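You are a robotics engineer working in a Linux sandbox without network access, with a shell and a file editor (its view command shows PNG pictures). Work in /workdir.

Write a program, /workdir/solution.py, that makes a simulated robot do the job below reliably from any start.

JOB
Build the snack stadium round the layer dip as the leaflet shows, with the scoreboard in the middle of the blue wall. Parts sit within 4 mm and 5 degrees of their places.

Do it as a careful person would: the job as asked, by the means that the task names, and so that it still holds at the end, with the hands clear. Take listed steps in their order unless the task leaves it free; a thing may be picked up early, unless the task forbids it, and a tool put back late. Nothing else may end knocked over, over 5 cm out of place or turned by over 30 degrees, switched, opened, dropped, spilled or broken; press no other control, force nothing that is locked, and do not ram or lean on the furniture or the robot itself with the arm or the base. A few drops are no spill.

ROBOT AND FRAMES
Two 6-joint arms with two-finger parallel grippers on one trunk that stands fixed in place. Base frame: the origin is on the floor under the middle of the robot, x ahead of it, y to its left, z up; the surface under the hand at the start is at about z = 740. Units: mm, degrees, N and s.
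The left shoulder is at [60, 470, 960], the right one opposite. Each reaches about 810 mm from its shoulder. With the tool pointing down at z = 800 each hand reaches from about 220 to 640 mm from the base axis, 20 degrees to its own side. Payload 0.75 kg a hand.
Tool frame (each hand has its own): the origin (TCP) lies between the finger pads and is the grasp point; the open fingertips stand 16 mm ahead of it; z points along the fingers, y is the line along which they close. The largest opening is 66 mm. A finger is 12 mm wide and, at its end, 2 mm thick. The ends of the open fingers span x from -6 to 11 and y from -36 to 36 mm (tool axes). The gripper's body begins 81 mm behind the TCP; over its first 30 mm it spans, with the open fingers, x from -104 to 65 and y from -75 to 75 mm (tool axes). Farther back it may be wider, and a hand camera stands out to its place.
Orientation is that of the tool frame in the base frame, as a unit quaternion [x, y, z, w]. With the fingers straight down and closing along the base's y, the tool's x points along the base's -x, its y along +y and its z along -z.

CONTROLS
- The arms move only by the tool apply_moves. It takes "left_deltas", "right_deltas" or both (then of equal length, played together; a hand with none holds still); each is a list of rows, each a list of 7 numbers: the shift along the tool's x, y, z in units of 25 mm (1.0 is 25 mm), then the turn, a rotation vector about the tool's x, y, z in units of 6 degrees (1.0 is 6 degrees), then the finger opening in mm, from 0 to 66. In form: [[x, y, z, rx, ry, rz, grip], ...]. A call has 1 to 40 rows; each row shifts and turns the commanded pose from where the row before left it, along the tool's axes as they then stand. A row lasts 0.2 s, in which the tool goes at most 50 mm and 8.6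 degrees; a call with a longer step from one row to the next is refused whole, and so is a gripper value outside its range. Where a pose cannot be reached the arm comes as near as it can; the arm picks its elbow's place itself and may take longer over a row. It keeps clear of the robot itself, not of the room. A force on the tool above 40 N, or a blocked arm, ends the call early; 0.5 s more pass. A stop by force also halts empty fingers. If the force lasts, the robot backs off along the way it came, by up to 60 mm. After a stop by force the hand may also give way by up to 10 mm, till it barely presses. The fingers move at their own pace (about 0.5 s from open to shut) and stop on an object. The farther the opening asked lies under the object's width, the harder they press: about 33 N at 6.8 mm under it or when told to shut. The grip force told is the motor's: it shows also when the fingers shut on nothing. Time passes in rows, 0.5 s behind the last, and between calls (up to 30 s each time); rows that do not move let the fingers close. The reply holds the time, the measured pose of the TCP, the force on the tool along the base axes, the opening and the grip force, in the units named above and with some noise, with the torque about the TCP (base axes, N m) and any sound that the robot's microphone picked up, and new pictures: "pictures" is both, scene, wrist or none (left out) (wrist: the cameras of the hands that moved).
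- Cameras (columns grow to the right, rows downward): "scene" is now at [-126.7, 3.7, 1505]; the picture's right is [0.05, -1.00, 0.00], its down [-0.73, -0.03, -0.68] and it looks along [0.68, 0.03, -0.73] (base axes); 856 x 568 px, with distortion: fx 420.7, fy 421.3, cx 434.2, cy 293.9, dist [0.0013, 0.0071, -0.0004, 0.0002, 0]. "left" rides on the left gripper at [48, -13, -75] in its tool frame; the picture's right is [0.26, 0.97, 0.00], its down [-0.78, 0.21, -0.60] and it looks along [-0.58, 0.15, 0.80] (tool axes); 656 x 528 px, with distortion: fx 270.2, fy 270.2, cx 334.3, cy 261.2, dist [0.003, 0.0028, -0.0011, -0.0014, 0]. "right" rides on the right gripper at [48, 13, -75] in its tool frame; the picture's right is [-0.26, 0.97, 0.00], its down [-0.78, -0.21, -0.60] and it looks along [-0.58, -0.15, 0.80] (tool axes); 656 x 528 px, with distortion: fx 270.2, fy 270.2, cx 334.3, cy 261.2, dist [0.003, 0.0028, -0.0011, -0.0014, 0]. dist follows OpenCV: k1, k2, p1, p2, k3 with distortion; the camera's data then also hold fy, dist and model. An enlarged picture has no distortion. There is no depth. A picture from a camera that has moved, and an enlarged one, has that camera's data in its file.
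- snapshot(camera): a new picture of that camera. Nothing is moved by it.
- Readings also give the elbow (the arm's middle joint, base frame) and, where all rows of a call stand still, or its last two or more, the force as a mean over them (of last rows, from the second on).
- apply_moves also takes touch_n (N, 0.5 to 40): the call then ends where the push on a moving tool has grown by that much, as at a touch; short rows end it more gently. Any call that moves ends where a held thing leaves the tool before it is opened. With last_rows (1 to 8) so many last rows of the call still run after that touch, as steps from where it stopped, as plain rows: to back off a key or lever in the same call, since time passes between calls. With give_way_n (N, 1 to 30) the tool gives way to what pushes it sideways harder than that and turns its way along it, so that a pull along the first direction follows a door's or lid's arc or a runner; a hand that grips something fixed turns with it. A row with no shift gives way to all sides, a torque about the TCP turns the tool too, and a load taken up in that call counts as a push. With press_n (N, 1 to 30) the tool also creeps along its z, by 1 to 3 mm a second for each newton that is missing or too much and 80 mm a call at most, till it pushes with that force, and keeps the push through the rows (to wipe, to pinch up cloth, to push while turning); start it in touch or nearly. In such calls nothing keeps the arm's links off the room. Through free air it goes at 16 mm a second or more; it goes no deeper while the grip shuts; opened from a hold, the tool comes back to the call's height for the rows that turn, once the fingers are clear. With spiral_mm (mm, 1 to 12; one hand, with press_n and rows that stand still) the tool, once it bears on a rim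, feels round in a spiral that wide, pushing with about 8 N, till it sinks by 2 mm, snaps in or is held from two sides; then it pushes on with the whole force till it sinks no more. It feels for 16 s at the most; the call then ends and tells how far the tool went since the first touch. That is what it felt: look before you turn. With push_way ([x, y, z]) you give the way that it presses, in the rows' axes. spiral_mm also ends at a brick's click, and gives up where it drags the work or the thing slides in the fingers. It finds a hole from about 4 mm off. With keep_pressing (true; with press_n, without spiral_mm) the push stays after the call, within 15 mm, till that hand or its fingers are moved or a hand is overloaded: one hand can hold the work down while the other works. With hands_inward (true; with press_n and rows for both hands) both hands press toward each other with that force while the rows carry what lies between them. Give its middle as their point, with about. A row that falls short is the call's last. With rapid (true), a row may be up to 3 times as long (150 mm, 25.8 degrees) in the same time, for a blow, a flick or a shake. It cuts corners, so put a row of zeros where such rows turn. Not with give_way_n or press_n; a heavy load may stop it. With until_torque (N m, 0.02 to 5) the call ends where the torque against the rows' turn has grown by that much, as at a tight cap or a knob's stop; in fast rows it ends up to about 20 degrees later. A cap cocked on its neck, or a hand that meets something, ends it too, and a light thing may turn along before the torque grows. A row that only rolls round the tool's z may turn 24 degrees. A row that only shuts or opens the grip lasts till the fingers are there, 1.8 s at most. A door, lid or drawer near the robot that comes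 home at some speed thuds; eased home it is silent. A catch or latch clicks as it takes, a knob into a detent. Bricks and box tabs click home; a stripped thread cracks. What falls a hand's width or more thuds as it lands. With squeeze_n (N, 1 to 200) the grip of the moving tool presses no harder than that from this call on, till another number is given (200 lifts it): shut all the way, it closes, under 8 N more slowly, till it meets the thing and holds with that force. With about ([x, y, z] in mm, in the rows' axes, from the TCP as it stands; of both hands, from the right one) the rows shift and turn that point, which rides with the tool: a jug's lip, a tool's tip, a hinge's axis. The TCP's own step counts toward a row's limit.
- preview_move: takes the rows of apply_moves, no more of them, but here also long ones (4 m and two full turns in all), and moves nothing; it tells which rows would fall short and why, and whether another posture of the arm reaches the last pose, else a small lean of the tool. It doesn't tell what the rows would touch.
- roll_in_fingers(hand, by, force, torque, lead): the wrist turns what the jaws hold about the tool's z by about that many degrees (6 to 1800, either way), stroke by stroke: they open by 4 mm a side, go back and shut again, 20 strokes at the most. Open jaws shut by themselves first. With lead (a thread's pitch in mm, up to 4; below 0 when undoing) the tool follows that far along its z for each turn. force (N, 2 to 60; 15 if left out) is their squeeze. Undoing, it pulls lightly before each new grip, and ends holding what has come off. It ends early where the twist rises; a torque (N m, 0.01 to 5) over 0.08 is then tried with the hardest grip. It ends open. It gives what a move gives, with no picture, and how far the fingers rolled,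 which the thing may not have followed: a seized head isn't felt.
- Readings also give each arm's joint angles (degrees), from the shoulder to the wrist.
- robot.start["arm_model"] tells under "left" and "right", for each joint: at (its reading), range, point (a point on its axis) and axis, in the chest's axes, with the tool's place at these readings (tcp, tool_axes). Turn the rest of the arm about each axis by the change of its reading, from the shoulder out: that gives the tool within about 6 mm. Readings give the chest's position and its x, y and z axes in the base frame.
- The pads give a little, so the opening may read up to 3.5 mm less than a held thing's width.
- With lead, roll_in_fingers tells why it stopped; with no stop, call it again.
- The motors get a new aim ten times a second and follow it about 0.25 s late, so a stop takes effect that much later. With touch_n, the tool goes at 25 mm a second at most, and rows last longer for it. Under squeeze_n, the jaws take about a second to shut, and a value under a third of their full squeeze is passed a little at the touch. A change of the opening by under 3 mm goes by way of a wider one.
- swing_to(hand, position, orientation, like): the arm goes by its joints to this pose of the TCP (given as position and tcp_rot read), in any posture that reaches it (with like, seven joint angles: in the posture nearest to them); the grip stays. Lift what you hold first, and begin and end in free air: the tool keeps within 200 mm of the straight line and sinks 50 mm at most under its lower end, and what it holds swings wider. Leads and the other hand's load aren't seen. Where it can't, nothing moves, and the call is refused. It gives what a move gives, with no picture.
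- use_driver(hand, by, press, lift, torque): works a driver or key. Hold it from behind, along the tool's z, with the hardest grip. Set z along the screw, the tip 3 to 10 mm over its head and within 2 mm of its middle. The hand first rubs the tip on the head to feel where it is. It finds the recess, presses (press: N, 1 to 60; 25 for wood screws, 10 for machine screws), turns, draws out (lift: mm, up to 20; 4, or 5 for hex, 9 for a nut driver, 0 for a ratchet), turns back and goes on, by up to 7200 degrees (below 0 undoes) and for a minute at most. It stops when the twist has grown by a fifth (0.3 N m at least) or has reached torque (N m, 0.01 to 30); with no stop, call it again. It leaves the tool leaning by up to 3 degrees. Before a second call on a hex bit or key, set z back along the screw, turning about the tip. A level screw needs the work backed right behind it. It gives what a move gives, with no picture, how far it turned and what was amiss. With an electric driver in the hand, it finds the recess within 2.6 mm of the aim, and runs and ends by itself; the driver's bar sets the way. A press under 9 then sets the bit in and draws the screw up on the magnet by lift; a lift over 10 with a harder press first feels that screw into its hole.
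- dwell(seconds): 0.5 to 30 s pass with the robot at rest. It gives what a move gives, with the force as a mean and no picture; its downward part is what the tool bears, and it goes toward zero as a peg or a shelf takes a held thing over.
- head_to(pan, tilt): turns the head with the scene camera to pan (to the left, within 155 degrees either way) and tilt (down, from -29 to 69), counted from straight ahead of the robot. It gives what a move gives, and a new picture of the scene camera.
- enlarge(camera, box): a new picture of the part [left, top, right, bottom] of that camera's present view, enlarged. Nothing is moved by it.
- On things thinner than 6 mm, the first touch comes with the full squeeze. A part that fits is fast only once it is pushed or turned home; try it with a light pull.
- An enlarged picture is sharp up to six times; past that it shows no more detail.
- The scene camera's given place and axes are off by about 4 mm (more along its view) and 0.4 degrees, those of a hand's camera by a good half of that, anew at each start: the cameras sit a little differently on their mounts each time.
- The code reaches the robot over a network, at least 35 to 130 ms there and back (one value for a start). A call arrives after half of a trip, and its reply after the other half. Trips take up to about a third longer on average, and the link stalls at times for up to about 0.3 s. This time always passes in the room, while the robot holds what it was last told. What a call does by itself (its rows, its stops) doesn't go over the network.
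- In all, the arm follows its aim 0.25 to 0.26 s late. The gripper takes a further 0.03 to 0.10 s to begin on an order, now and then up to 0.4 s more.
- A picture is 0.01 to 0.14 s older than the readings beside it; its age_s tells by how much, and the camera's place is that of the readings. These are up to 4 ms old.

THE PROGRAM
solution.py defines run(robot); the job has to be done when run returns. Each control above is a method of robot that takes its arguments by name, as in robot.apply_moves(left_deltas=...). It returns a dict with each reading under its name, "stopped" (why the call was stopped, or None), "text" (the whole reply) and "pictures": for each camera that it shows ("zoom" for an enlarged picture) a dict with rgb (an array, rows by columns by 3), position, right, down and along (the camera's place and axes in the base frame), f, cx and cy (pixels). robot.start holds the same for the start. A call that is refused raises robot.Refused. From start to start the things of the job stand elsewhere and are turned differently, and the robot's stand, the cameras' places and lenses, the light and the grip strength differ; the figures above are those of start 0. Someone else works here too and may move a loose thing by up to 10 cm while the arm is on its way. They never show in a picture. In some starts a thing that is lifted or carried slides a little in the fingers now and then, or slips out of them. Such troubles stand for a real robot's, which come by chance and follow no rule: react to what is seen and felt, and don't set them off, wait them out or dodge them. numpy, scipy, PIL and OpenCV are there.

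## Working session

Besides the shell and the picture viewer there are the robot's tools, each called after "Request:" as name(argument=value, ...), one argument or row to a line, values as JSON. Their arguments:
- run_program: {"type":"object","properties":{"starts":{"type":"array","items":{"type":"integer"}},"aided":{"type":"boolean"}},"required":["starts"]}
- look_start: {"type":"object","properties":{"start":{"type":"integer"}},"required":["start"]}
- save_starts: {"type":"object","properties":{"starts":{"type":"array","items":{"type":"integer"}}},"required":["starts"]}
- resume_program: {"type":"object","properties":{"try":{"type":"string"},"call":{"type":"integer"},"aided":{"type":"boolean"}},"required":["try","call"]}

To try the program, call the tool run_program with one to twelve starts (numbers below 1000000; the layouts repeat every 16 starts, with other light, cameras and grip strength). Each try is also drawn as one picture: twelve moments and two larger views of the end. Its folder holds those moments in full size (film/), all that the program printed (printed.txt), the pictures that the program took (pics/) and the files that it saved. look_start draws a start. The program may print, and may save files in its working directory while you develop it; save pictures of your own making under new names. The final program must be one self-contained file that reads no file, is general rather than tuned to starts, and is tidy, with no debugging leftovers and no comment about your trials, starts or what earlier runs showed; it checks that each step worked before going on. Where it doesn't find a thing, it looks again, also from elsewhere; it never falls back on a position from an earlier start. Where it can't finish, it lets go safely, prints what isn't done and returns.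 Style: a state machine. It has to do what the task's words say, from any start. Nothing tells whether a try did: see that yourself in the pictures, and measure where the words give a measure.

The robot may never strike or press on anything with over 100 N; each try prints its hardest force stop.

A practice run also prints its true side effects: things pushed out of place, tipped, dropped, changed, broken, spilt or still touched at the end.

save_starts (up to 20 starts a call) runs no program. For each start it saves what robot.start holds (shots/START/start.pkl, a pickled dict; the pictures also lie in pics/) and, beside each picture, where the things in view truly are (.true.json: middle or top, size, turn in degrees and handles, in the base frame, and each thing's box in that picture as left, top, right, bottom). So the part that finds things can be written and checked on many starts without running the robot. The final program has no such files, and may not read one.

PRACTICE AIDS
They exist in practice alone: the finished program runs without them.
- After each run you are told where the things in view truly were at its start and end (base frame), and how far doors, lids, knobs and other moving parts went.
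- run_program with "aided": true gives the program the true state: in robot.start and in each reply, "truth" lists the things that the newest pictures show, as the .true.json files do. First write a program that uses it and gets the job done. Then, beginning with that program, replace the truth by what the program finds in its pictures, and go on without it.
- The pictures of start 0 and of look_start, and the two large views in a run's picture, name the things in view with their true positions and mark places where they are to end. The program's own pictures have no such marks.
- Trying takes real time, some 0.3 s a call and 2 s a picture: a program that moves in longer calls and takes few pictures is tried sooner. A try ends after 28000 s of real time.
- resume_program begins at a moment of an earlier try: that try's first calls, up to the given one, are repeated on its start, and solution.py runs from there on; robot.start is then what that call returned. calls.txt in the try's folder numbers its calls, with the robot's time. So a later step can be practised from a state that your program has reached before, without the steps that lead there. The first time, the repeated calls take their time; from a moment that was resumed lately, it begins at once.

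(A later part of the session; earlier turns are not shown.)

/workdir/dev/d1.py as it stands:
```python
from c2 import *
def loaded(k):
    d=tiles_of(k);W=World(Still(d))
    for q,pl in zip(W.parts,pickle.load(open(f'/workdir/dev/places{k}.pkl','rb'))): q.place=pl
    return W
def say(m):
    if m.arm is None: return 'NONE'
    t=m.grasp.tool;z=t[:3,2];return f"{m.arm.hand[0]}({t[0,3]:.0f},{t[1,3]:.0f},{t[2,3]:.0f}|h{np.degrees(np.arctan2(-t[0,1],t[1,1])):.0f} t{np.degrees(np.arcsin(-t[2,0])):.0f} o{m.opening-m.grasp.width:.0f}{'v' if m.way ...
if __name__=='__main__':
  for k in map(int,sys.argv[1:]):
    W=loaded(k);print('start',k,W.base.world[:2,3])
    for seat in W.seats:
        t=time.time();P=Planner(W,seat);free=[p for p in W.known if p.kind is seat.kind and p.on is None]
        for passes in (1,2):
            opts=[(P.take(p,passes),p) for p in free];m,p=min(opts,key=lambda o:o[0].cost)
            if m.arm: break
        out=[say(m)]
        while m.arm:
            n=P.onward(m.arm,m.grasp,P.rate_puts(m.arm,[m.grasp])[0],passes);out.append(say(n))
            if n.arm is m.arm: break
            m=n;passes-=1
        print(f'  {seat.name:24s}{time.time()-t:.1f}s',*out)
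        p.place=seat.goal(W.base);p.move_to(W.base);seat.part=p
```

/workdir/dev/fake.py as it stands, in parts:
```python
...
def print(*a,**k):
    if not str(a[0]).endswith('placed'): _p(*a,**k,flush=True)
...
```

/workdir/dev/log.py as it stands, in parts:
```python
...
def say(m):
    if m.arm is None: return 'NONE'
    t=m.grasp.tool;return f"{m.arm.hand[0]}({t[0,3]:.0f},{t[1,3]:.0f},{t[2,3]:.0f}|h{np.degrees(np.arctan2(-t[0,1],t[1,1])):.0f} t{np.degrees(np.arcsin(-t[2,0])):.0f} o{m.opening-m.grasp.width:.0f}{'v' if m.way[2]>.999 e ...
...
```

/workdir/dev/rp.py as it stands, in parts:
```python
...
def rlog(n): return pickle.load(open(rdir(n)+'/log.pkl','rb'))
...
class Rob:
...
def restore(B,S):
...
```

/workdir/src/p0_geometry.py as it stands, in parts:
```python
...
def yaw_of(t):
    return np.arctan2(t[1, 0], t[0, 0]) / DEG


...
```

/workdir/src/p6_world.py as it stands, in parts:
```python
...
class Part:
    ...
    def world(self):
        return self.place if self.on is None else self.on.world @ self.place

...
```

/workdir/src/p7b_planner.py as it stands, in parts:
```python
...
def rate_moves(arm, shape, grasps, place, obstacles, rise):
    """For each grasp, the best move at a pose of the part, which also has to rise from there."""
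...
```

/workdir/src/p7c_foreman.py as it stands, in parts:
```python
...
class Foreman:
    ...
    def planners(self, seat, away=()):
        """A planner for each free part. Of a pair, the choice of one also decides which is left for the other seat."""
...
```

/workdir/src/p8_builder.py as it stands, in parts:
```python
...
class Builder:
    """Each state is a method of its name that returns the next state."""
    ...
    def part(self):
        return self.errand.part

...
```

```bash
cd /workdir; cat src/p6*.py; cat src/p7_*.py
```

```text
# ---------------------------------------------------------------------------
# What is believed about the things on the table, and how looks correct it
# ---------------------------------------------------------------------------

HAND_DOUBT = spread(1.0, 0.2)
STANDING_DOUBT = spread((3, 3, 0.4), (0.3, 0.3, 3))
PANORAMA_FOCAL = 1150.0
GONE, SURE, FOUND, CLEAR = 0.35, 0.5, 0.58, 0.8
ENOUGH = 25
FREE_RISE = 35.0
BRINK_COVER = np.array([(-2.5, -2.5, 0), (2.5, 2.5, 0)])


class Part:
    """A thing with its pose on the table, on another part or in a hand; no pose while it is lost."""

    def __init__(self, kind):
        self.kind, self.shape, self.name = kind, kind.shape, kind.name
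        self.place = self.on = None
        self.grasp = self.anchor = self.stood = None
        self.width = 0.0
        self.rise = FREE_RISE
        self.bad_takes, self.bad_puts = [], []
        self.shifts = 0

    def holding(self, arm, grasp):
        """The cost of taking this part by a grasp, which grows when ones like it have failed."""
        return grasp.holding + 3 * sum(move.resembles(arm, grasp) for move in self.bad_takes)

    def guiding(self, arm, grasp):
        return grasp.guiding + 6 * sum(move.resembles(arm, grasp) for move in self.bad_puts)

    @property
    def world(self):
        return self.place if self.on is None else self.on.world @ self.place

    def move_to(self, on):
        world, self.on = self.world, on
        self.place = world if on is None else inverse(on.world) @ world

    def take(self, arm, grasp, place):
        """Note a new hold; looks start from its anchor, so that their errors do not add up."""
        if not isinstance(self.on, Arm):
            self.stood = self.world
        self.on, self.grasp, self.width, arm.emptied = arm, grasp, arm.width, False
        self.place = self.anchor = grasp.allowed(place)

    @property
    def slipped(self):
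        return self.on.emptied or self.on.width < 0.4 * self.width - 1

    def hold_doubt(self):
        """How the part may have shifted between the pads, and turned about them."""
        doubt = spread((1.2, 0.4, 1.2), (1.0, 2.2, 1.0))
        if self.grasp.spin:
            doubt = np.column_stack([doubt, np.r_[0, 0, 0, self.place[:3, 2] * self.grasp.spin * DEG]])
        doubt[:3] += np.cross(doubt[3:].T, self.place[:3, 3]).T
        return doubt

    @property
    def corners(self):
        return carry(self.world, self.shape.corners)

    @property
    def sole(self):
        """The lowest corners, in the part's own frame."""
        return corners_of(self.shape.solid[0])[::2] * (1, 1, 0)


def standing(place):
    return upright(*place[:2, 3], TABLE, yaw_of(place))


def solids_of(parts):
    return [(part.shape.solid, part.world) for part in parts]


@dataclass
class Seen:
    """The share of a part's edges in view that the pictures bear out, and their number."""
    share: float
    count: int


def stitched(tiles):
    """One picture from enlarged tiles of the same view."""
    spans = np.array([[(np.array(corner) - (tile["cx"], tile["cy"])) * PANORAMA_FOCAL / tile["f"]
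                       for corner in ((0, 0), np.shape(tile["rgb"])[1::-1])] for tile in tiles])
    low = spans[:, 0].min(0)
    size = tuple(int(v) for v in spans[:, 1].max(0) - low)
    rgb = np.zeros((size[1], size[0], 3), np.uint8)
    for tile, (corner, _) in zip(tiles, spans):
        scale = PANORAMA_FOCAL / tile["f"]
        warp = np.column_stack([np.eye(2) * scale, corner - low + (scale - 1) / 2])
        cv2.warpAffine(np.asarray(tile["rgb"]), warp, size, rgb, cv2.INTER_CUBIC, cv2.BORDER_TRANSPARENT)
    return dict(tiles[0], rgb=rgb, f=PANORAMA_FOCAL, fy=PANORAMA_FOCAL, cx=-low[0], cy=-low[1])


class World:
    def __init__(self, robot):
        self.robot = robot
        self.arms = [Arm(robot, "left"), Arm(robot, "right")]
        self.kinds = make_kinds()
        self.seats = make_seats(self.kinds)
        self.parts = [Part(kind) for kind in self.kinds.values() for _ in range(kind.count)]
        self.base, _, self.holder = self.parts[:3]
        self.overview = self.table_view = None
        self.sights = []

    @property
    def known(self):
        return [part for part in self.parts if part.place is not None]

    @property
    def lost(self):
        return [part for part in self.parts if part.place is None]

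    @property
    def next_seat(self):
        return next((seat for seat in self.seats if seat.part is None), None)

    def free(self, kind):
        """The known parts of a kind that are not in their seats."""
        return [part for part in self.known if part.kind is kind and all(seat.part is not part for seat in self.seats)]

    def other(self, arm):
        return self.arms[arm is self.arms[0]]

    def cargo(self, arm):
        return next((part for part in self.parts if part.on is arm), None)

    def riders(self, carrier):
        """The parts that stand in or on another."""
        low, high = carrier.shape.bounds
        return [part for part in self.known if part is not carrier and part.on not in self.arms
                and inside(np.array([[low, high + 80 * Z]]), carry(inverse(carrier.world), part.world[None, :3, 3]))[0]]

    def things(self, without=()):
        return solids_of(part for part in self.known if part not in without)

    def room(self):
        """The table, the wall behind it, the robot's stand, and what lies beyond the table's free stretch."""
        x, y = (TABLE_AREA.mean(0) if self.base.place is None else self.base.place[:2, 3])
        blocks = [box(2000, 2000, (0, TABLE)), box(300, 2000, (0, 2000), (x + 690, 0)), box(300, 2000, (0, 848), (-117, 0))]
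        for arm in self.arms:
            blocks += [box(110, 110, (0, 1010), arm.linkage.shoulder[:2]),
                       box(2000, 300, (0, TABLE + 260), (0, y + 1050 * arm.side))]
        return [(np.array(blocks), np.eye(4))]

    def obstacles(self, without=()):
        return self.room() + self.things(without)

    @property
    def headroom(self):
        """The height above which a hand passes over all parts."""
        tops = [part.corners[:, 2].max() for part in self.known if part.kind.loose and part.on not in self.arms]
        return max([TABLE + 110, *tops]) + 22

    # Pictures

    def aim_head(self, pan):
        self.overview = Picture(self.robot.head_to(pan=pan, tilt=50)["pictures"]["scene"])

    def enlarged(self, low, high, camera="scene"):
        return self.robot.enlarge(camera=camera, box=np.rint([*low, *high]).astype(int).tolist())["pictures"]["zoom"]

    def from_head(self, data):
        picture = Picture(data, self.overview.white)
        picture.camera = Frame(self.overview.camera.world)
        picture.hide([piece for arm in self.arms for piece in arm.pieces()], picture.focal[0] / 500)
        return picture

    def scene_picture(self, points):
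        """The head camera's picture, enlarged round some points."""
        return self.from_head(self.enlarged(*self.overview.box_round(points, 6)))

    def panorama(self):
        """The whole table, sharply, from the head camera."""
        room = np.column_stack([TABLE_AREA, (TABLE, TABLE)])
        pixels = self.overview.pixels(np.vstack([corners_of(room), (room[1, 0], 0, TABLE + 280)]))
        low, high = np.maximum(pixels.min(0), 0), np.minimum(pixels.max(0), self.overview.size)
        size = np.ceil(self.overview.size * self.overview.focal[0] / PANORAMA_FOCAL)
        counts = np.ceil((high - low) / (size - 6)).astype(int)
        corners = itertools.product(*(np.linspace(a, b, n) for a, b, n in zip(low, high - size, counts)))
        self.table_view = self.from_head(stitched([self.enlarged(corner, corner + size) for corner in corners]))
        return self.table_view

    def bare(self, spots, radius):
        """Whether the last panorama showed the bare table round each spot."""
        ring = carry(upright(z=TABLE), turn_about(2, np.arange(12) * np.pi / 6) @ X * radius)
        pixels = self.table_view.pixels(spots[:, None] + np.vstack([ring, (ring + TABLE * Z) / 2]))
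        return (likeness(self.table_view.sample(pixels), np.array(COLOURS["cream"])) > 0.5).all(1)

    def from_hand(self, arm, data):
        picture = Picture(data, arm.white)
        arm.note_camera(picture.told)
        picture.camera, picture.arm = Frame(arm.world @ arm.eye), arm
        picture.covers = [(finger_boxes(arm.width), arm.world)]
        picture.hide(arm.finger_pieces(), picture.focal[0] / 90, np.max)
        picture.hide(self.other(arm).pieces(), picture.focal[0] / 50)
        return picture

    def hand_picture(self, arm):
        return self.from_hand(arm, self.robot.snapshot(camera=arm.hand)["pictures"][arm.hand])

    def close_up(self, picture, points):
        """A hand's picture again, enlarged round some points."""
        return self.from_hand(picture.arm, self.enlarged(*picture.box_round(points, 2.5), picture.arm.hand))

    # Correcting and finding

    def look(self, pictures, doubts, anchors=(), rounds=3):
        """Correct the parts and hands that are in doubt; the anchors are trusted."""
        frames = {None: None}

        def frame_of(thing):
            if thing not in frames:
                place, on = (thing.world, None) if thing in self.arms else (thing.place, thing.on)
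                frames[thing] = Frame(place, doubts.get(thing), frame_of(on))
            return frames[thing]

        for picture in pictures:
            if picture.arm is not None:
                picture.camera = Frame(picture.arm.eye, None, frame_of(picture.arm))
        shown = [part for part in dict.fromkeys([*doubts, *anchors]) if part not in self.arms]
        filled = [(seat.part.shape.solid + BRINK_COVER, seat.part.world) for seat in self.seats if seat.part]
        self.sights = [Sight(picture, part.shape, frame_of(part), filled if part is self.base else ())
                       for part in shown for picture in pictures]
        fit(self.sights, [(part.shape, frame_of(part)) for part in self.known], rounds=rounds)
        for thing in doubts:
            if thing in self.arms:
                thing.stand = frame_of(thing).world @ inverse(thing.world) @ thing.stand
            else:
                thing.place = frame_of(thing).local
        result = {}
        for part in shown:
            own = [sight for sight in self.sights if sight.frame is frames[part]]
            count = sum(sight.count for sight in own)
            result[part] = Seen(sum(sight.agreement * sight.count for sight in own) / max(count, 1), count)
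        return result

    def confirm(self, pictures, doubts):
        """Look, with growing doubt, till the pictures bear out the parts; the first of them has to be in view."""
        wanted, last, best, unclear = next(iter(doubts)), self.beliefs(doubts), None, []
        held = [part for part in self.parts if part in doubts and part.on in self.arms]
        for scale in (1, 2.5, 6):
            self.believe({part: part.anchor for part in held})
            seen = self.look(pictures, {thing: doubt * (scale if thing in unclear else scale ** 0.3)
                                        for thing, doubt in doubts.items()})
            shares = {part: outcome.share * (outcome.count >= ENOUGH) for part, outcome in seen.items()
                      if outcome.count >= ENOUGH or part is wanted}
            if best is None or sum(shares.get(part, 0) - share for part, share in best[0].items()) > 0.03 + 0.015 * scale:
                best = shares, self.beliefs(doubts), self.sights
            self.believe(last)
            unclear = [part for part, share in best[0].items() if share < (CLEAR if part.kind.loose else FOUND)]
            if not unclear:
                break
        shares, outcome, self.sights = best
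        worst = min(shares, key=shares.get)
        if shares[worst] < SURE:
            raise Setback(f"the {worst.name} does not show where it should be")
        self.believe(outcome)
        for part in held:
            if max(gap_between(inverse(part.anchor), inverse(part.grasp.allowed(part.place)))) > 2.5:
                part.anchor = part.grasp.allowed(part.place)

    def beliefs(self, things):
        return {thing: thing.stand if thing in self.arms else thing.place for thing in things}

    def believe(self, beliefs):
        for thing, value in beliefs.items():
            setattr(thing, "stand" if thing in self.arms else "place", value)

    def recheck(self, picture, parts):
        """Correct the standing parts that a picture shows well, and return those that it shows to be gone."""
        gone = []
        for part in parts:
            place = part.place
            seen = self.look([picture], {part: STANDING_DOUBT})[part]
            if seen.share < FOUND or seen.count < 2 * ENOUGH:
                part.place = place
            if seen.share < GONE and seen.count >= 2 * ENOUGH:
                gone.append(part)
        return gone

    def merit(self, picture, part, doubt):
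        """Fit a part from where it is supposed to be, and rate the outcome."""
        seen = self.look([picture], {part: doubt})[part]
        whole = Sight(picture, part.shape, Frame(part.world))
        whole.lay_out([])
        in_view = min(1.0, (2 * seen.count / max(whole.count, 40)) ** 0.5)
        return seen.share * in_view * (0.6 + 0.4 * badge_shown(picture, part.shape, part.world))

    def overlaps(self, part):
        others = self.things([part, *(other for other in self.known if other.on is part)])
        return bool(others) and Solids(others).gap(part.shape.solid, part.world)[0] < -3

    def choose(self, picture, part, guesses, doubt):
        """Give a part the best of some guessed poses, or none if the picture bears none out."""
        rated = [(FOUND, None)]
        for part.place in guesses:
            if not self.overlaps(part):
                merit = self.merit(picture, part, doubt)
                rated += [] if self.overlaps(part) else [(merit, part.place)]
        _, part.place = max(rated, key=lambda entry: entry[0])

    def find_base(self, finder):
        guesses = finder.guesses(self.base.shape, np.eye(4), 180, 4)
        self.choose(finder.picture, self.base, guesses, spread((4, 4, 3), (0.4, 0.4, 3)))
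        if self.base.place is not None:
            self.base.place = upright(*self.base.place[:2, 3], TABLE, wrapped(yaw_of(self.base.place) + 90, 180) - 90)

    def level_head(self, picture):
        """Correct the head camera's pose so that the base lies flat on the table."""
        picture.camera = Frame(picture.told, spread(4, 0.4))
        self.look([picture], {self.base: spread((10, 10, 0), (0, 0, 1))}, rounds=4)
        picture.camera = self.overview.camera = Frame(picture.camera.world)

    def locate_camera(self, arm):
        """A view for calibrating an arm, if its camera shows the base well."""
        picture = self.hand_picture(arm)
        picture.camera = Frame(arm.world @ arm.eye, spread(7, 2.5))
        sight = Sight(picture, self.base.shape, Frame(self.base.world), most=400)
        fit([sight], [(part.shape, Frame(part.world)) for part in self.known if part is not self.base], rounds=4)
        return [(arm.q.copy(), picture.camera.local, picture.camera.covariance)] if sight.agreement > 0.75 else []

    def find_hold(self, part):
        """Whether the cameras show how a part sits in the hand, even if it has swung far about the pads."""
        arm, rated = part.on, [(0, part.anchor, None)]
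        pictures = [self.hand_picture(arm), self.scene_picture(carry(arm.world, corners_of(box(120, 120, (-60, 120)))))]
        before = self.beliefs([arm, part])
        for pitch in (0, 20, -20, 40, -40, 60, -60, 80, -80):
            self.believe({**before, part: pose(turn=rotation(Y * pitch * DEG)) @ part.anchor})
            seen = self.look(pictures, {part: 3 * part.hold_doubt(), arm: HAND_DOUBT})[part]
            if seen.share > FOUND and seen.count >= ENOUGH:
                rated.append((seen.share * seen.count ** 0.2, part.grasp.allowed(part.place), pitch))
                if seen.share > CLEAR:
                    break
        self.believe(before)
        _, part.anchor, pitch = max(rated, key=lambda entry: entry[0])
        part.place = part.anchor
        return pitch is not None

    def sits(self, part, seat, leeway=1.0):
        """Whether a part is as near to its place as the leaflet asks."""
        error = inverse(self.base.world @ seat.place) @ part.world
        turn = wrapped(yaw_of(error), part.kind.period)
        return np.linalg.norm(error[:3, 3]) < 3.5 * leeway and max(abs(turn), lean_of(error)) < 3.6 * leeway

    def forget(self, part):
        part.on = part.place = None
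        for seat in self.seats:
            if seat.part is part:
                seat.part = None

    def find_lost(self, finder):
        """Search for the lost parts; a second pass also tries the places that their neighbours suggest."""
        wanted = self.lost
        guesses = {kind: finder.guesses(kind.shape, upright(z=kind.foot), kind.period, 4 + 2 * kind.count)
                   for kind in dict.fromkeys(part.kind for part in wanted)}
        for part in wanted:
            self.choose(finder.picture, part, guesses[part.kind], STANDING_DOUBT)
        for part in wanted:
            if part.kind.beside or part.place is None:
                hints = [other.world @ offset for other in self.known for word, offset in part.kind.beside
                         if word in other.name and other is not part and other.on is None]
                hints += [part.stood] * (part.stood is not None)
                self.choose(finder.picture, part, hints + guesses[part.kind], STANDING_DOUBT)

    def take_stock(self, finder):
        """Check the base and all parts against a picture of the whole table, and search for those that have gone."""
        picture, base = finder.picture, self.base
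        place = base.place
        if self.look([picture], {base: STANDING_DOUBT[:, [0, 1, 5]]})[base].share < FOUND:
            self.find_base(finder)
        if base.place is None:
            base.place = place
            raise Setback("the base is not to be seen")
        unseated = [part for kind in self.kinds.values() for part in self.free(kind)]
        for part in self.recheck(picture, [part for part in unseated if part is not base and part.on not in self.arms]):
            self.forget(part)
        self.find_lost(finder)
        seat = self.next_seat
        for part in [part for part in self.lost if seat and part.kind is seat.kind][:1]:
            part.on, part.place = base, inverse(base.world) @ seat.goal(base)
            if self.merit(picture, part, spread(1.2, (1.5, 1.5, 6))) < FOUND:
                self.forget(part)
        for part in self.free(seat.kind) if seat else ():
            if part.on is base and self.sits(part, seat):
                seat.part = part


# ---------------------------------------------------------------------------
# Travel: clear paths through free air
# ---------------------------------------------------------------------------

TRAVEL_GAP = 14.0


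class Pilot:
    """Takes an arm, and what it holds, up over all parts and down to a pose."""

    def __init__(self, world, arm):
        self.arm, self.cargo, self.headroom = arm, world.cargo(arm), world.headroom
        self.bodies = [(hand_boxes(max(arm.grip, arm.width), arm.side), np.eye(4))]
        if self.cargo:
            self.bodies.append((self.cargo.shape.solid, self.cargo.place))
        self.things = Solids(world.things([self.cargo]) + world.other(arm).solids())
        self.room = Solids(world.room())

    def lowest(self, tool):
        return min(lowest(boxes, tool @ place) for boxes, place in self.bodies)

    def levelled(self, tool):
        if not (self.cargo and self.cargo.kind.level):
            return tool
        up = (tool @ self.cargo.place)[:3, 2]
        return nudged(tool, np.r_[0, 0, 0, unit(np.cross(up, Z)) * np.arccos(np.clip(up[2], -1, 1))])

    def climb(self, tool):
        """Joint angles from a pose up to the headroom, drawn in on the way as far as there is room."""
        arm, rise = self.arm, max(0.0, self.headroom - self.lowest(tool))
        heights = np.linspace(0, rise, int(np.ceil(rise / 15)) + 1)
        free = next((h for h in heights if self.gap(arm.reach(shifted(tool, Z * h))[None]) > 0), 0)
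        paths = [np.array([arm.reach(arm.eased(shifted(tool, Z * h), slope * max(h - free, 0))) for h in heights])
                 for slope in (0.6, 0.3, 0)]
        return max(paths, key=lambda path: min(self.gap(path[len(path) > 1:]), 3))

    def cruise(self, tools):
        """Joint angles from pose to pose, kept level and above the headroom."""
        corners = np.array([self.arm.angles_for(tool) for tool in tools])
        if not np.isfinite(corners).all():
            return corners
        path = [corners[0]]
        for a, b in zip(corners, corners[1:]):
            for q in np.linspace(a, b, int(np.abs(b - a).max() / (3 * DEG)) + 2)[1:]:
                tool = self.levelled(self.arm.pose_at(q))
                rise = max(0.0, self.headroom - self.lowest(tool))
                plain = rise < 0.1 and not (self.cargo and self.cargo.kind.level)
                path.append(q if plain else self.arm.angles_for(self.arm.eased(shifted(tool, Z * rise))))

    def gap(self, path):
        """The least gap along a path; minus infinity if the arm cannot follow it."""
        if not np.isfinite(path).all() or np.abs(np.diff(path, axis=0)).max(initial=0) > 30 * DEG:
            return -np.inf
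        tools = np.array([self.arm.pose_at(q) for q in path])
        boxes, places = zip(*(self.arm.link_solids(q)[0] for q in path))
        return min(self.things.gap(boxes[0], np.array(places)).min(),
                   *(solids.gap(boxes, tools @ place).min() for solids in (self.things, self.room) for boxes, place in self.bodies))

    def detours(self, tool):
        return [[], [self.arm.eased(shifted(tool, Z * 90))], [self.arm.eased(shifted(tool, -80 * tool[:3, 2]))]]

    def way_down(self, tool):
        path = self.climb(tool)[::-1]
        if self.gap(path) < 0:
            raise Setback(f"the way down is not clear for the {self.arm.hand} arm")
        return path

    def way_up(self):
        """From where the arm is; by the shoulder alone if it is too far stretched to rise straight."""
        arm, path = self.arm, self.climb(self.arm.world)
        if np.isfinite(path).all():
            return path
        return np.array([arm.nodded(arm.q, arm.world[:3, 3], 15.0 * step) for step in range(len(path))])

    def path_to(self, tool):
        rising, sinking = self.way_up(), self.way_down(tool)
        up, down = self.arm.pose_at(rising[-1]), self.arm.pose_at(sinking[0])
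        hub = self.arm.eased(self.levelled(pose((400, 380 * self.arm.side, 1080), tool_turn(-20 * self.arm.side, 25))))
        wanted = min(TRAVEL_GAP, self.gap(rising[-1:]) - 1, self.gap(sinking[:1]) - 1)
        best_gap, best = -np.inf, None
        for middle, first, last in itertools.product(([], [hub]), self.detours(up), self.detours(down)):
            path = self.cruise([up, *first, *middle, *last, down])
            gap = self.gap(path)
            if gap > best_gap:
                best_gap, best = gap, path
            if gap >= wanted:
                break
        if best_gap < min(4.0, wanted):
            raise Setback(f"no clear path for the {self.arm.hand} arm")
        return [*rising[1:], *best[1:], *sinking]

    def rise(self):
        self.arm.swing(self.way_up(), 0.3)

    def over(self, tool):
        return self.arm.pose_at(self.way_down(tool)[0])

    def sink(self, tool):
        self.arm.swing(self.way_down(tool), 0.3)

    def go(self, tool):
        self.arm.swing(self.path_to(tool), 0.7 if self.cargo else 1.0)
```

```bash
cd /workdir/dev; cat fk.py; cat fake.py; cat log.py; cat rp.py | head -120
```

```text
"""fake with snapshots: fk.py start  -> saves state at each CHOOSE; load(k,i) restores"""
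from fake import *
import copy
def snap(B):
    W=B.world;T=W.parts+W.arms;ix=lambda t:None if t is None else T.index(t)
    return dict(parts=[(p.place,ix(p.on),p.rise,p.shifts) for p in W.parts],seats=[ix(s.part) for s in W.seats],q=[a.q.copy() for a in W.arms],grip=[a.grip for a in W.arms],prepared=B.foreman.prepared)
def fload(k,name):
    R=Fake(k);R.k=k;R.B=B=Builder(R);W=B.world;T=W.parts+W.arms;B.survey()
    S=[s for n,s in pickle.load(open(f'/workdir/dev/fk{k}.pkl','rb')) if n==name][0]
    for p,(pl,on,rise,sh) in zip(W.parts,S['parts']): p.place,p.on,p.rise,p.shifts=pl,None if on is None else T[on],rise,sh
    for s,i in zip(W.seats,S['seats']): s.part=None if i is None else T[i]
    for a,q,g in zip(W.arms,S['q'],S['grip']): a.calibrate(0);a.sync(q);a.set_grip(g)
    B.foreman.prepared=S['prepared'];return B
if __name__=='__main__':
  old=Builder.choose;SN=[]
  def choose(s):
    SN.append((s.world.next_seat and s.world.next_seat.name,snap(s)));pickle.dump(SN,open(f'/workdir/dev/fk{s.robot.k}.pkl','wb'))
    return old(s) if s.setbacks<2 else State.DONE
  Builder.choose=choose
  rec=Builder.recover
  Builder.recover=lambda s:rec(s) if s.setbacks<2 else State.DONE
  for k in map(int,sys.argv[1:]):
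    SN.clear();R=Fake(k);R.k=k;R.B=B=Builder(R);t=time.time();print('start',k,end='')
    try: B.run()
    except Exception: traceback.print_exc()
    print(f'\n== {k} seats {sum(s.part is not None for s in B.world.seats)} sim {R.t:.0f} calls {R.calls} pics {R.pics} cpu {time.time()-t:.0f}')
import lib
from d1 import *
import traceback
class Fake:
    class Refused(Exception): pass
    def __init__(s,k):
        s.d=tiles_of(k);s.start=s.d['start'];s.K={h:Linkage(s.start,h) for h in('left','right')};s.q={h:s.K[h].read(s.start,h) for h in s.K};s.w={h:66. for h in s.K};s.t=0;s.i=0;s.calls=0;s.pics=0;s.worst={}
    def reply(s,pics={}):
        r=dict(s.start,stopped=None,time=s.t,pictures=pics);s.calls+=1
        for h,k in s.K.items():
            T=k.forward(s.q[h]);r[h+'_position']=T[:3,3].tolist();r[h+'_tcp_rot']=Rotation.from_matrix(T[:3,:3]).as_quat().tolist()
            r[h+'_joint angles']=np.insert(s.q[h]*k.sign/DEG,2,0).tolist();r[h+'_gripper_width']=s.w[h]
        return r
    def head_to(s,**k): return s.reply(s.d['head']['pictures'])
    def enlarge(s,**k): s.i+=1;s.pics+=1;return s.reply({'zoom':s.d['tiles'][(s.i-1)%6]})
    def swing_to(s,hand,position,orientation,like): s.q[hand]=s.K[hand].angles(like);s.t+=2;return s.reply()
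    def apply_moves(s,pictures='none',left_deltas=None,right_deltas=None,**o):
        W=s.B.world
        for a,rows in zip(W.arms,(left_deltas,right_deltas)):
            if rows is None: continue
            h=a.hand;assert 1<=len(rows)<=40;T=s.K[h].forward(s.q[h]);qs=[]
            for r in rows:
                assert np.linalg.norm(r[:3])*25<=50 and np.linalg.norm(r[3:6])*6<=8.6
                T=T@pose(np.array(r[:3])*25,rotation(np.array(r[3:6])*6*DEG));qs.append(s.K[h].solve(T))
            g=rows[-1][6]
            if g>0: s.w[h]=g
            elif s.w[h]!=getattr(s,'shut'+h,None) or W.cargo(a) is None and s.B.state.name=='GRASP':
                gr=s.B.errand.move.grasp;s.w[h]=(gr.squared or gr).width-.8;setattr(s,'shut'+h,s.w[h])
            s.q[h]=qs[-1];s.t+=.6+.2*len(rows);assert np.isfinite(qs).all()
            lim=s.K[h].limits;qs=np.array(qs)
            if (qs<lim[:,0]).any() or (qs>lim[:,1]).any(): print('   !! LIMIT',h,s.B.state.name,qs.min(0)/DEG,qs.max(0)/DEG)
            tools=np.array([s.K[h].forward(q) for q in qs]);c=W.cargo(a);e=s.B.errand
            for o in W.known+[W.other(a)]:
                if o is c or (e and o is e.part and g==0): continue
                S=Solids(o.solids() if o in W.arms else [(o.shape.solid,o.world)])
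                gap=S.gap(hand_boxes(s.w[h],a.side),tools).min()
                cg=S.gap(c.shape.solid,tools@c.place).min() if c and s.B.state.name not in('PUSH','PECK','SET_DOWN','LIFT','TAKE_OVER') else 9
                if min(gap,cg)<1: print(f'   !! near {s.B.state.name} {h} {getattr(o,"name","arm")} hand {gap:.1f} cargo {cg:.1f}')
            if c and c.kind.level:
                ln=max(lean_of(t@c.place) for t in tools)
                if ln>3: print('   !! lean',ln)
        return s.reply()
Arm.band=lambda s,q:np.zeros((2,6))
def _look(s,pictures,doubts,anchors=(),rounds=3):
    return {p:Seen(1,100) for p in doubts if p not in s.arms}
World.look=_look
def _hp(s,a): s.robot.pics+=1
World.hand_picture=World.scene_picture=_hp
World.close_up=lambda s,*a:None
World.locate_camera=lambda s,a:[0]
Arm.calibrate=lambda s,v:s.assume(s.errors+1e-9)
World.find_hold=lambda s,p:True
World.take_stock=lambda s,f:None
def _find_base(s,f):
    for q,pl in zip(s.parts,pickle.load(open(f'/workdir/dev/places{s.robot.k}.pkl','rb'))): q.place=pl
World.find_base=_find_base;World.level_head=World.find_lost=lambda s,f:None
class Finder:
    def __init__(s,p): s.picture=p
lib.Finder=Finder
def traced(name):
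    old=getattr(Builder,name)
    def new(s):
        s.state=State[name.upper()];t=time.time();r=old(s);t=time.time()-t;e=s.errand
        if name=='choose' and r is State.APPROACH: print(f'\n  {s.robot.t:4.0f} {e.part.name}{e.part.world[:2,3].round()}->{e.seat.name if e.seat else "drag%s"%(twist_between(e.part.world,e.end)*[1,1,1,57,57,57])[[0,1,5]].round() if e.end is not None else "aside"} [{t:.0f}s]',say(e.move),'pinch' if e.move.grasp.squared else '',end=' ')
        if name=='route': print(f'[{t:.0f}s]',say(e.move),(e.move.place[:2,3].round(),round(yaw_of(e.move.place))) if not e.seat.depth else '',end=' ')
        if name=='inspect' or (name=='choose' and UPTO and e.seat and UPTO in e.seat.name): return State.DONE
        return r
    setattr(Builder,name,new)
for st in State:
    if st is not State.DONE: traced(st.name.lower())
_p=print
def print(*a,**k):
    if not str(a[0]).endswith('placed'): _p(*a,**k,flush=True)
import os,builtins
UPTO=os.environ.get('UPTO')
Builder.release.__globals__['print']=print
for c in Builder.release.__closure__:
    if callable(c.cell_contents): c.cell_contents.__globals__['print']=print
if __name__=='__main__':
  for k in map(int,sys.argv[1:]):
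    R=Fake(k);R.k=k;R.B=B=Builder(R);t=time.time();print('start',k,end='')
    try: B.run()
    except Exception: traceback.print_exc()
    print(f'\n== {k} sim {R.t:.0f} calls {R.calls} pics {R.pics} cpu {time.time()-t:.0f}')


# ---- development only ----
import pickle,traceback,time,builtins,os
np.set_printoptions(precision=1,suppress=True,linewidth=220)
D6=np.array([1,1,1,57.3,57.3,57.3])
LOG=open('log.txt','w',buffering=1)
def log(*a): builtins.print(*a,file=LOG)
def print(*a):
    log('>>>',*a)
    if not str(a[0]).endswith('placed'): builtins.print(f'[{G.calls} L{G.n}]',*a)
class G: calls=0;n=0;B=None;looks=[];sends=[];picno={};t0=time.time();state=None;stop=None
class Counting:
    def __init__(s,r): s._r=r;s.start=r.start;s.Refused=r.Refused
    def __getattr__(s,n):
        f=getattr(s._r,n)
        def g(**k):
            G.calls+=1;r=f(**k);G.last=r if "time" in r else G.last
            for p in r.get('pictures',{}).values(): G.picno[id(p['rgb'])]=G.calls
            return r
        return g
def say(m):
    if m.arm is None: return 'NONE'
    t=m.grasp.tool;return f"{m.arm.hand[0]}({t[0,3]:.0f},{t[1,3]:.0f},{t[2,3]:.0f}|h{np.degrees(np.arctan2(-t[0,1],t[1,1])):.0f} t{np.degrees(np.arcsin(-t[2,0])):.0f} o{m.opening-m.grasp.width:.0f}{'v' if m.way[2]>.999 else 'z'}){m.cost:.1f}"+(' pinch' if m.grasp.squared else '')
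def drawn(pic,sights):
    im=pic.rgb.copy()
    for s in sights:
        if s.picture is pic and s.count:
            for p,w in zip(s.pixels,getattr(s,'support',np.zeros(s.count))): cv2.circle(im,(int(p[0]*16),int(p[1]*16)),14,(0,255,0) if w>0.5 else (255,0,255),-1,cv2.LINE_AA,4)
    return im
def state_of(B):
    W=B.world;T=W.parts+W.arms;ix=lambda t:None if t is None else T.index(t)
    return dict(parts=[(p.place,ix(p.on),p.rise,p.shifts) for p in W.parts],holds=[(p.anchor,p.grasp and vars(p.grasp)|dict(squared=None)) for p in W.parts],names=[s.name for s in W.seats],seats=[ix(s.part) for s in W.seats],
        arms=[{k:copy.deepcopy(getattr(a,k)) for k in('q','aim','errors','stand','grip','load','width','learned','white','synced')} for a in W.arms],
        head=W.overview and (W.overview.camera.world,W.overview.white),prepared=B.foreman.prepared,calls=G.calls)
def restore(B,S):
    W=B.world;T=W.parts+W.arms
    for p,(pl,on,rise,sh) in zip(W.parts,S['parts']): p.place,p.on,p.rise,p.shifts=pl,None if on is None else T[on],rise,sh
    for s,i in zip(W.seats,S['seats']): s.part=None if i is None else T[i]
    for a,d in zip(W.arms,S['arms']):
        a.assume(d['errors'])
        for k,v in d.items(): setattr(a,k,v)
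    B.foreman.prepared=S['prepared']
_pinit=Picture.__init__
def pinit(s,data,white=None): _pinit(s,data,white);s.no=G.picno.get(id(data['rgb']));s.data={k:v for k,v in data.items() if k!='rgb'}
Picture.__init__=pinit
_look=World.look
def look(s,*a,**k): G.seen=_look(s,*a,**k);G.tries=getattr(G,'tries',0)+1;return G.seen
World.look=look
_confirm=World.confirm
def confirm(s,pictures,doubts,*a,**k):
    G.n+=1;G.tries=0;T=s.parts+s.arms;before={t:(t.world if t in s.arms else t.place) for t in doubts};t0=time.time()
    G.looks.append(dict(n=G.n,state=G.state,S=state_of(G.B),doubts=[(T.index(t),d) for t,d in doubts.items()],pics=[(p.no,p.arm and p.arm.hand,p.data) for p in pictures]))
    try: return _confirm(s,pictures,doubts,*a,**k)
    finally:
        im=np.hstack([cv2.resize(drawn(p,s.sights),None,fx=528/p.rgb.shape[0],fy=528/p.rgb.shape[0],interpolation=cv2.INTER_AREA)[:528] for p in pictures])
        cv2.imwrite(f'L{G.n:03d}.jpg',im[...,::-1],[1,88])
        out=[]
        for t in doubts:
            if t in s.arms: out.append(f'{t.hand[0]}{twist_between(before[t],t.world)[:3]}w{t.width}'+''.join(f'c{twist_between(t.linkage.forward(t.q)@t.mount,p.told)[:3]}' for p in pictures if p.arm is t))
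            else:
                sg=[g for g in s.sights if g.shape is t.shape and (t.on in s.arms or np.abs(g.frame.prior-before[t]).max()<1e-6)]
                out.append(f"{t.name[:9]} {'/'.join(f'{g.agreement:.2f}x{g.count}' for g in sg)} {twist_between(before[t],t.place)*D6}")
        e=G.B.errand;mf=''
        if e and e.turn is not None and G.state in('CARRY','ALIGN','PECK','BACK_OFF','PUSH','RELEASE'): mf=f'ERR{twist_between(np.eye(4),inverse(G.B.goal)@e.part.world)*D6} '+aimed()
        log(f'    L{G.n} x{G.tries} {time.time()-t0:.1f}s',' | '.join(out),mf)
World.confirm=confirm
_send=Arm.send
def send(s,aims):
    q0=s.q.copy()
    try: _send(s,aims)
    finally: G.sends.append((G.calls,G.state,s.hand,np.array(aims),q0,s.q.copy(),s.load,s.reply['time'],s.reply[s.hand+'_wrist_force'],s.learned.copy()))
Arm.send=send
_follow=Arm.follow
def follow(s,path,learn=True):
    _follow(s,path,learn)
    log(f'      {s.hand[0]} n{len(path)} miss',twist_between(s.pose_at(path[-1]),s.world)*D6,'F',s.reply[s.hand+'_wrist_force'],aimed())
def aimed():
    B=G.B
    return f'h{B.heights.max()-B.errand.seat.rim:.1f} a{B.aiming.miss:.2f}' if G.state in('ALIGN','PECK','PUSH','BACK_OFF') else ''
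_shake=Arm.shake
def shake(s,change):
    q=s.q+change;_shake(s,change);d=(s.q-q)/DEG
    log(f'      {s.hand[0]} n0 S',' '.join(f"{'W_ERPT'[j] if change[j] else 'wserpt'[j]}{d[j]:.2f}".replace('0.','.') for j in range(6) if change[j] or abs(d[j])>.06),aimed())
Arm.shake=shake
Arm.follow=follow
_cal=Arm.calibrate
def cal(s,views): r=_cal(s,views);log('cal',s.hand,r);return r
Arm.calibrate=cal
def save():
    pickle.dump(dict(looks=G.looks,sends=G.sends,start=G.B.robot.start,states=G.states),open('log.pkl','wb'))
G.states={}
def traced(name):
    old=getattr(Builder,name)
    def new(s):
        G.state=name.upper();t=time.process_time()
        if name=='choose': G.states[G.calls]=state_of(s);save()
        log(f'  {G.state} call {G.calls} t{G.last["time"] if G.calls else 0:.0f} real {time.time()-G.t0:.0f}')
        if G.stop and G.stop(s,name): return State.DONE
        r=old(s);e=s.errand
        if name=='choose' and r is State.APPROACH: log(f'ERRAND {e.part.name}{e.part.world[:2,3].round()}->{e.seat.name if e.seat else "drag" if e.end is not None else "aside"} cpu{time.process_time()-t:.0f}',say(e.move))
        if name=='route': log('   route',say(e.move),e.move.place[:3,3])
        if name in('survey','search'): log('   lost',[p.name for p in s.world.lost])
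        return r
    setattr(Builder,name,new)
for st in State:
    if st is not State.DONE: traced(st.name.lower())
def begin(robot):
    G.B=Builder(Counting(robot));return State.SURVEY
def run(robot):
    try:
        st=begin(robot);G.B.run(st)
    except Exception: builtins.print(traceback.format_exc()[-300:]);log(traceback.format_exc())
    save();builtins.print('seats',sum(s.part is not None for s in G.B.world.seats),'calls',G.calls,'real',round(time.time()-G.t0))
"""replay helpers: load a run's log"""
import os;os.environ['OMP_NUM_THREADS']='1'
from d1 import *
from PIL import Image
def rdir(n): return glob.glob(f'/workdir/runs/{n:03d}_*')[0] if isinstance(n,int) else '/workdir/runs/'+n
def rlog(n): return pickle.load(open(rdir(n)+'/log.pkl','rb'))
def rpic(n,no,cam):
    f=f'{rdir(n)}/pics/{no:03d}_{cam}';j=json.load(open(f+'.json'))
    return f,j
class Rob:
    def __init__(s,start): s.start=start
def restore(B,S):
    W=B.world;T=W.parts+W.arms
    for p,(pl,on,rise,sh) in zip(W.parts,S['parts']): p.place,p.on,p.rise,p.shifts=pl,None if on is None else T[on],rise,sh
    for p,(an,g) in zip(W.parts,S['holds']): p.anchor,p.grasp=an,g and Grasp(**g)
    W.seats[:]=[s for s in W.seats if s.name in S['names']]
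    for s,i in zip(W.seats,S['seats']): s.part=None if i is None else T[i]
    for a,d in zip(W.arms,S['arms']):
        a.assume(d['errors'])
        for k,v in d.items(): setattr(a,k,v)
    B.foreman.prepared=S['prepared']
    W.overview=Picture(B.robot.start['pictures']['scene'],S['head'][1]);W.overview.camera=Frame(S['head'][0])
def replay(n,look,L=None):
    L=L or rlog(n);e=[l for l in L['looks'] if l['n']==look][0];B=Builder(Rob(L['start']));restore(B,e['S']);W=B.world;T=W.parts+W.arms
    files=sorted(glob.glob(rdir(n)+'/pics/*.json'));P=[]
    for no,hand,data in e['pics']:
        f=[f for f in files if f.endswith((f'_{hand}.json','_zoom.json')) and np.allclose(json.load(open(f))['position'],data['position'],atol=.06) and abs(json.load(open(f))['cx']-data['cx'])<.06]
        f=min(f,key=lambda f:abs(int(os.path.basename(f).split('_')[0])-(no or 0)))
        d=dict(data,rgb=np.array(Image.open(f[:-4]+'png').convert('RGB')))
        if hand:
            P.append(W.from_hand(W.arms[hand=='right'],d))
        else: P.append(W.from_head(d))
    return B,P,{T[i]:d for i,d in e['doubts']}
def pano(n,W):
    fs=sorted(glob.glob(rdir(n)+'/pics/*zoom.json'))[:6]
    W.table_view=W.from_head(stitched([dict(json.load(open(f)),rgb=np.array(Image.open(f[:-4]+'png').convert('RGB'))) for f in fs]))
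def drawn(pic,sights):
    im=pic.rgb.copy()
    for s in sights:
        if s.picture is pic and s.count:
            for p,w in zip(s.pixels,getattr(s,'support',np.zeros(s.count))): cv2.circle(im,(int(p[0]*16),int(p[1]*16)),14,(0,255,0) if w>0.5 else (255,0,255),-1,cv2.LINE_AA,4)
    return im
def montage(rows,scale=1):
    ims=[np.hstack([cv2.resize(i,None,fx=528/i.shape[0],fy=528/i.shape[0],interpolation=cv2.INTER_AREA)[:528] for i in r]) for r in rows];w=max(i.shape[1] for i in ims)
    cv2.imwrite('/workdir/v/a.jpg',cv2.resize(np.vstack([np.pad(i,((0,0),(0,w-i.shape[1]),(0,0))) for i in ims]),None,fx=scale,fy=scale,interpolation=cv2.INTER_AREA)[...,::-1])
D6=np.array([1,1,1,57.3,57.3,57.3])
def crop(p,sights,pt,mm,dots=True):
    c=p.pixels(np.array([pt]))[0].astype(int);r=int(mm*p.focal[0]/np.linalg.norm(pt-p.camera.world[:3,3]))
    big=cv2.copyMakeBorder(p.rgb,999,999,999,999,cv2.BORDER_CONSTANT);c=np.clip(c,-500,1300)
    im=cv2.resize(big[999+c[1]-r:999+c[1]+r,999+c[0]-r:999+c[0]+r],(528,528),interpolation=cv2.INTER_CUBIC)
    for g in sights:
        if dots and g.picture is p and g.count:
            for q,w in zip(g.pixels,g.support): cv2.circle(im,tuple(((q-c+r+.5)*264/r*8).astype(int)),12,(0,255,0) if w>.5 else (255,0,255),-1,cv2.LINE_AA,3)
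    return im
```

```bash
cd /workdir; grep -v "^      " runs/021_start22/log.txt | cut -c1-200 | head -70; ls runs/021_start22
```

```text
  SURVEY call 0 t0 real 25
   lost []
  CALIBRATE call 9 t12 real 613
    L1 x1 0.4s base 0.99x260 [0.2 0.  0.  0.  0.  0. ] 
cal left [0.8 1.1 0.9 0.7 1.  1.7]
  CALIBRATE call 23 t79 real 685
    L2 x1 0.3s base 0.99x260 [-0.  0.  0.  0.  0.  0.] 
cal right [1.5 0.9 0.6 1.  0.6 0.8]
  CHOOSE call 37 t116 real 734
ERRAND dip dish[ 354. -336.]->dip dish cpu8 r(72,0,57|h90 t-0 o16v)1.3
  APPROACH call 37 t116 real 779
    L3 x1 1.0s dip dish 0.90x260/0.88x260 [-0.1  0.2  0.3 -0.1  0.  -0. ] | r[0.1 0.1 0.2]w21.1c[ 0. -0. -0.] 
  GRASP call 41 t133 real 797
    L4 x1 0.9s dip dish 0.85x200/0.87x260 [-0.1  0.4  0.2  0.3  0.1  0.1] | r[ 0.1 -0.1 -0. ]w21.1c[ 0. -0. -0.] 
  LIFT call 48 t141 real 809
    L5 x1 0.8s dip dish 0.84x138/0.91x260 [ 1.5 -2.   2.7  1.6  0.2 -0. ] | r[-0.4  0.   0.1]w4.6c[ 0.  0. -0.] 
  ROUTE call 51 t143 real 817
   route r(72,0,57|h90 t-0 o16v)1.0 [448.6  38.  749. ]
  CARRY call 51 t143 real 817
    L6 x1 1.0s dip dish 0.90x138/0.93x260 [ 0.5 -0.1  0.5  0.   0.4 -0.2] | base 0.85x222/0.97x260 [-0.1  0.   0.   0.   0.   0. ] | r[0.7 0.2 0. ]w4.6c[-0.  -0.1 -0. ] ERR[  9.6  -8.9 141.4  -0.5  -0
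    L7 x1 1.9s dip dish 0.90x148/0.92x260 [-0.1 -0.1  0.2  0.1 -0.1  0. ] | base 0.93x150/0.93x260 [ 0.2  0.   0.   0.   0.  -0. ] | r[-0.3 -0.3  0.2]w4.8c[-0. -0. -0.] ERR[ 1.7 -1.6 22.4  0.1 -0.4  0
  ALIGN call 58 t158 real 970
    L8 x1 1.5s dip dish 0.91x148/0.93x260 [ 0.  -0.1  0.1  0.1 -0.  -0. ] | base 0.92x159/0.96x260 [-0.1 -0.1  0.   0.   0.  -0. ] | r[-0.  0.  0.]w4.8c[-0. -0. -0.] ERR[-2.7  2.5 23.1  0.8  0.4  0. ]
  PECK call 63 t165 real 984
    L9 x1 1.1s dip dish 0.91x143/0.93x260 [-0.  -0.   0.1  0.  -0.  -0. ] | base 0.87x136/0.93x260 [0.1 0.  0.  0.  0.  0. ] | r[ 0.4 -0.3  0.2]w4.8c[-0. -0. -0.] ERR[ 1.  -1.   3.9 -0.2 -0.7  0.1] h-
  PUSH call 66 t166 real 991
    L10 x1 1.2s dip dish 0.91x150/0.93x260 [ 0.8 -0.2  0.3  0.2  0.8 -0.1] | base 0.86x141/0.88x260 [0.1 0.  0.  0.  0.  0. ] | r[-0.2  0.1  0.1]w4.8c[-0. -0. -0.] ERR[-1.1  0.7 -0.1 -0.6  0.2  0.2] h
  RELEASE call 69 t168 real 1000
    L11 x1 1.8s dip dish 0.85x260/0.92x260 [-0.8  0.5 -0.1 -0.5 -0.   0.3] | base 0.83x260/0.87x260 [-0.  0.  0.  0.  0. -0.] | r[-0.4  0.4 -0.4]w20.9c[-0. -0. -0.] ERR[-0.8  0.5 -0.1 -0.5 -0.   0.3] 
>>> dip dish: placed
  CHOOSE call 74 t173 real 1012
>>> CHOOSE: no blue tray can be brought to its place
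  RECOVER call 74 t173 real 1076
  SEARCH call 78 t196 real 1099
   lost []
  CHOOSE call 84 t196 real 1125
>>> CHOOSE: no blue tray can be brought to its place
  RECOVER call 84 t196 real 1173
  SEARCH call 84 t196 real 1173
   lost []
  CHOOSE call 90 t196 real 1209
>>> CHOOSE: no blue tray can be brought to its place
  RECOVER call 90 t196 real 1225
  SEARCH call 90 t196 real 1225
   lost []
  CHOOSE call 96 t196 real 1251
>>> CHOOSE: no blue tray can be brought to its place
  RECOVER call 96 t196 real 1278
  SEARCH call 96 t196 real 1278
   lost []
  CHOOSE call 102 t196 real 1312
>>> CHOOSE: no blue tray can be brought to its place
  RECOVER call 102 t196 real 1337
  SEARCH call 102 t196 real 1337
   lost []
  CHOOSE call 108 t196 real 1368
>>> CHOOSE: no blue tray can be brought to its place
  RECOVER call 108 t196 real 1417
L001.jpg
L002.jpg
L003.jpg
L004.jpg
L005.jpg
L006.jpg
L007.jpg
L008.jpg
L009.jpg
L010.jpg
L011.jpg
calls.txt
film
film.png
log.pkl
log.txt
pics
printed.txt
solution.py
```

View /workdir/shots/6/pics/000_scene.png

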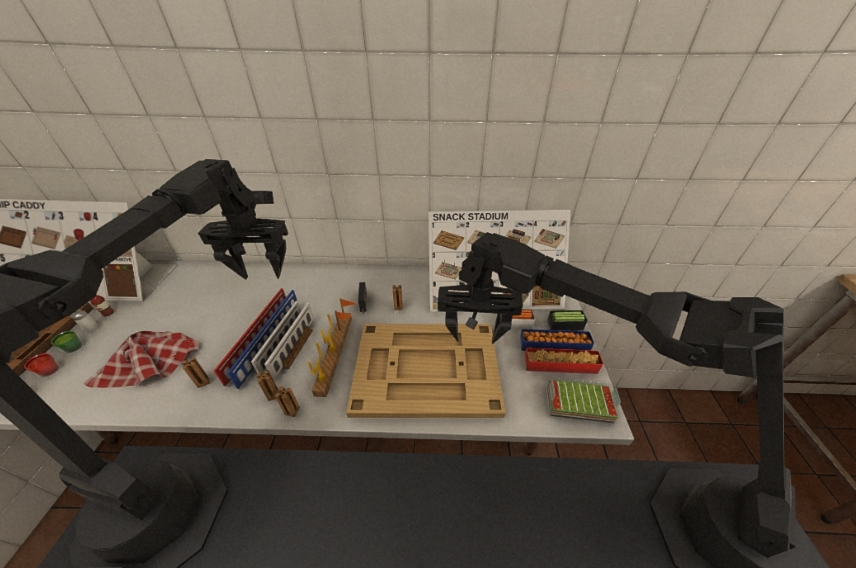

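```bash
cd /workdir/dev; export OMP_NUM_THREADS=1; cat > t.py <<'E'
from rp import *
import sys
L=rlog('021_start22');print(L['states'].keys())
B=Builder(Rob(L['start']));restore(B,L['states'][74]);W=B.world
for p in W.known: print(p.name,p.world[:3,3].round(),round(yaw_of(p.world),1))
seat=W.next_seat
P=B.foreman.planners(seat)[0];part=P.part
for arm in W.arms:
    mv=rate_moves(arm,part.shape,part.kind.grasps,part.world,P.obstacles,part.rise)
    print(arm.hand,'takes',sum(m.arm is not None for m in mv),'puts',np.isfinite(P.finish[arm]).sum())
    for m,f in sorted(zip(mv,P.finish[arm]),key=lambda e:e[0].cost)[:6]:
        if m.arm: print('  take',say(m),f)
    for m in sorted(P.puts[arm],key=lambda e:e.cost)[:4]:
        if m.arm: print('  put',say(m))
E
python3 t.py; UPTO=white timeout 300 python3 fk.py 6
```

```text
dict_keys([37, 74, 84, 90, 96, 102, 108])
base [449.  38. 740.] -88.0
leaflet [ 675. -174.  740.] -85.9
holder [488. 293. 740.] 178.4
dip dish [449.  39. 749.] -87.7
red tray [ 471. -320.  740.] 89.2
blue tray [ 539. -318.  740.] 89.5
black tray [ 620. -368.  740.] 94.1
white tray [ 621. -219.  740.] 90.8
corner post [678. 138. 740.] 6.5
corner post [384. 605. 740.] 31.8
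corner post [312. 353. 740.] 78.9
corner post [353. 415. 740.] 31.3
goal post [389. 297. 745.] -91.4
goal post [484. 294. 745.] -91.5
pennant [554. 291. 744.] -91.7
pennant [605. 290. 744.] -91.9
white wall [511. 444. 746.] 170.1
white wall [504. 409. 745.] 170.0
blue wall [517. 480. 746.] 170.0
red wall [523. 515. 746.] 170.0
scoreboard [695. 251. 740.] 8.1
left takes 0 puts 8
  put l(-60,0,43|h-0 t10 o6z)4.1
  put l(60,0,43|h180 t10 o6z)4.1
  put l(-60,0,43|h180 t-10 o6z)4.9
  put l(60,0,43|h-0 t-10 o6z)4.9
right takes 390 puts 0
  take r(-60,0,43|h-0 t10 o10z)1.0 inf
  take r(-60,0,43|h180 t-10 o10z)1.0 inf
  take r(-45,0,39|h-0 t10 o10z)1.0 inf
  take r(-45,0,39|h180 t-10 o10z)1.0 inf
  take r(-45,0,43|h-0 t10 o10z)1.0 inf
  take r(-45,0,43|h180 t-10 o10z)1.0 inf
start 6
    72 dip dish[ 350. -339.]->dip dish [3s] r(72,0,57|h90 t-0 o16v)1.5  [0s] r(72,0,57|h90 t-0 o16v)1.2  
   112 blue tray[ 535. -321.]->blue tray [1s] r(-60,0,43|h-0 t30 o10v)13.5  [0s] r(-60,0,43|h-0 t30 o4v)6.0  
   145 red tray[ 467. -323.]->red tray [2s] r(0,0,39|h-0 t10 o16z)4.7  [0s] r(0,0,39|h-0 t10 o4z)4.0  
   173 white tray[ 617. -223.]->white tray [2s] r(-15,0,33|h180 t-30 o16z)14.3  
== 6 seats 3 sim 173 calls 70 pics 62 cpu 12
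```

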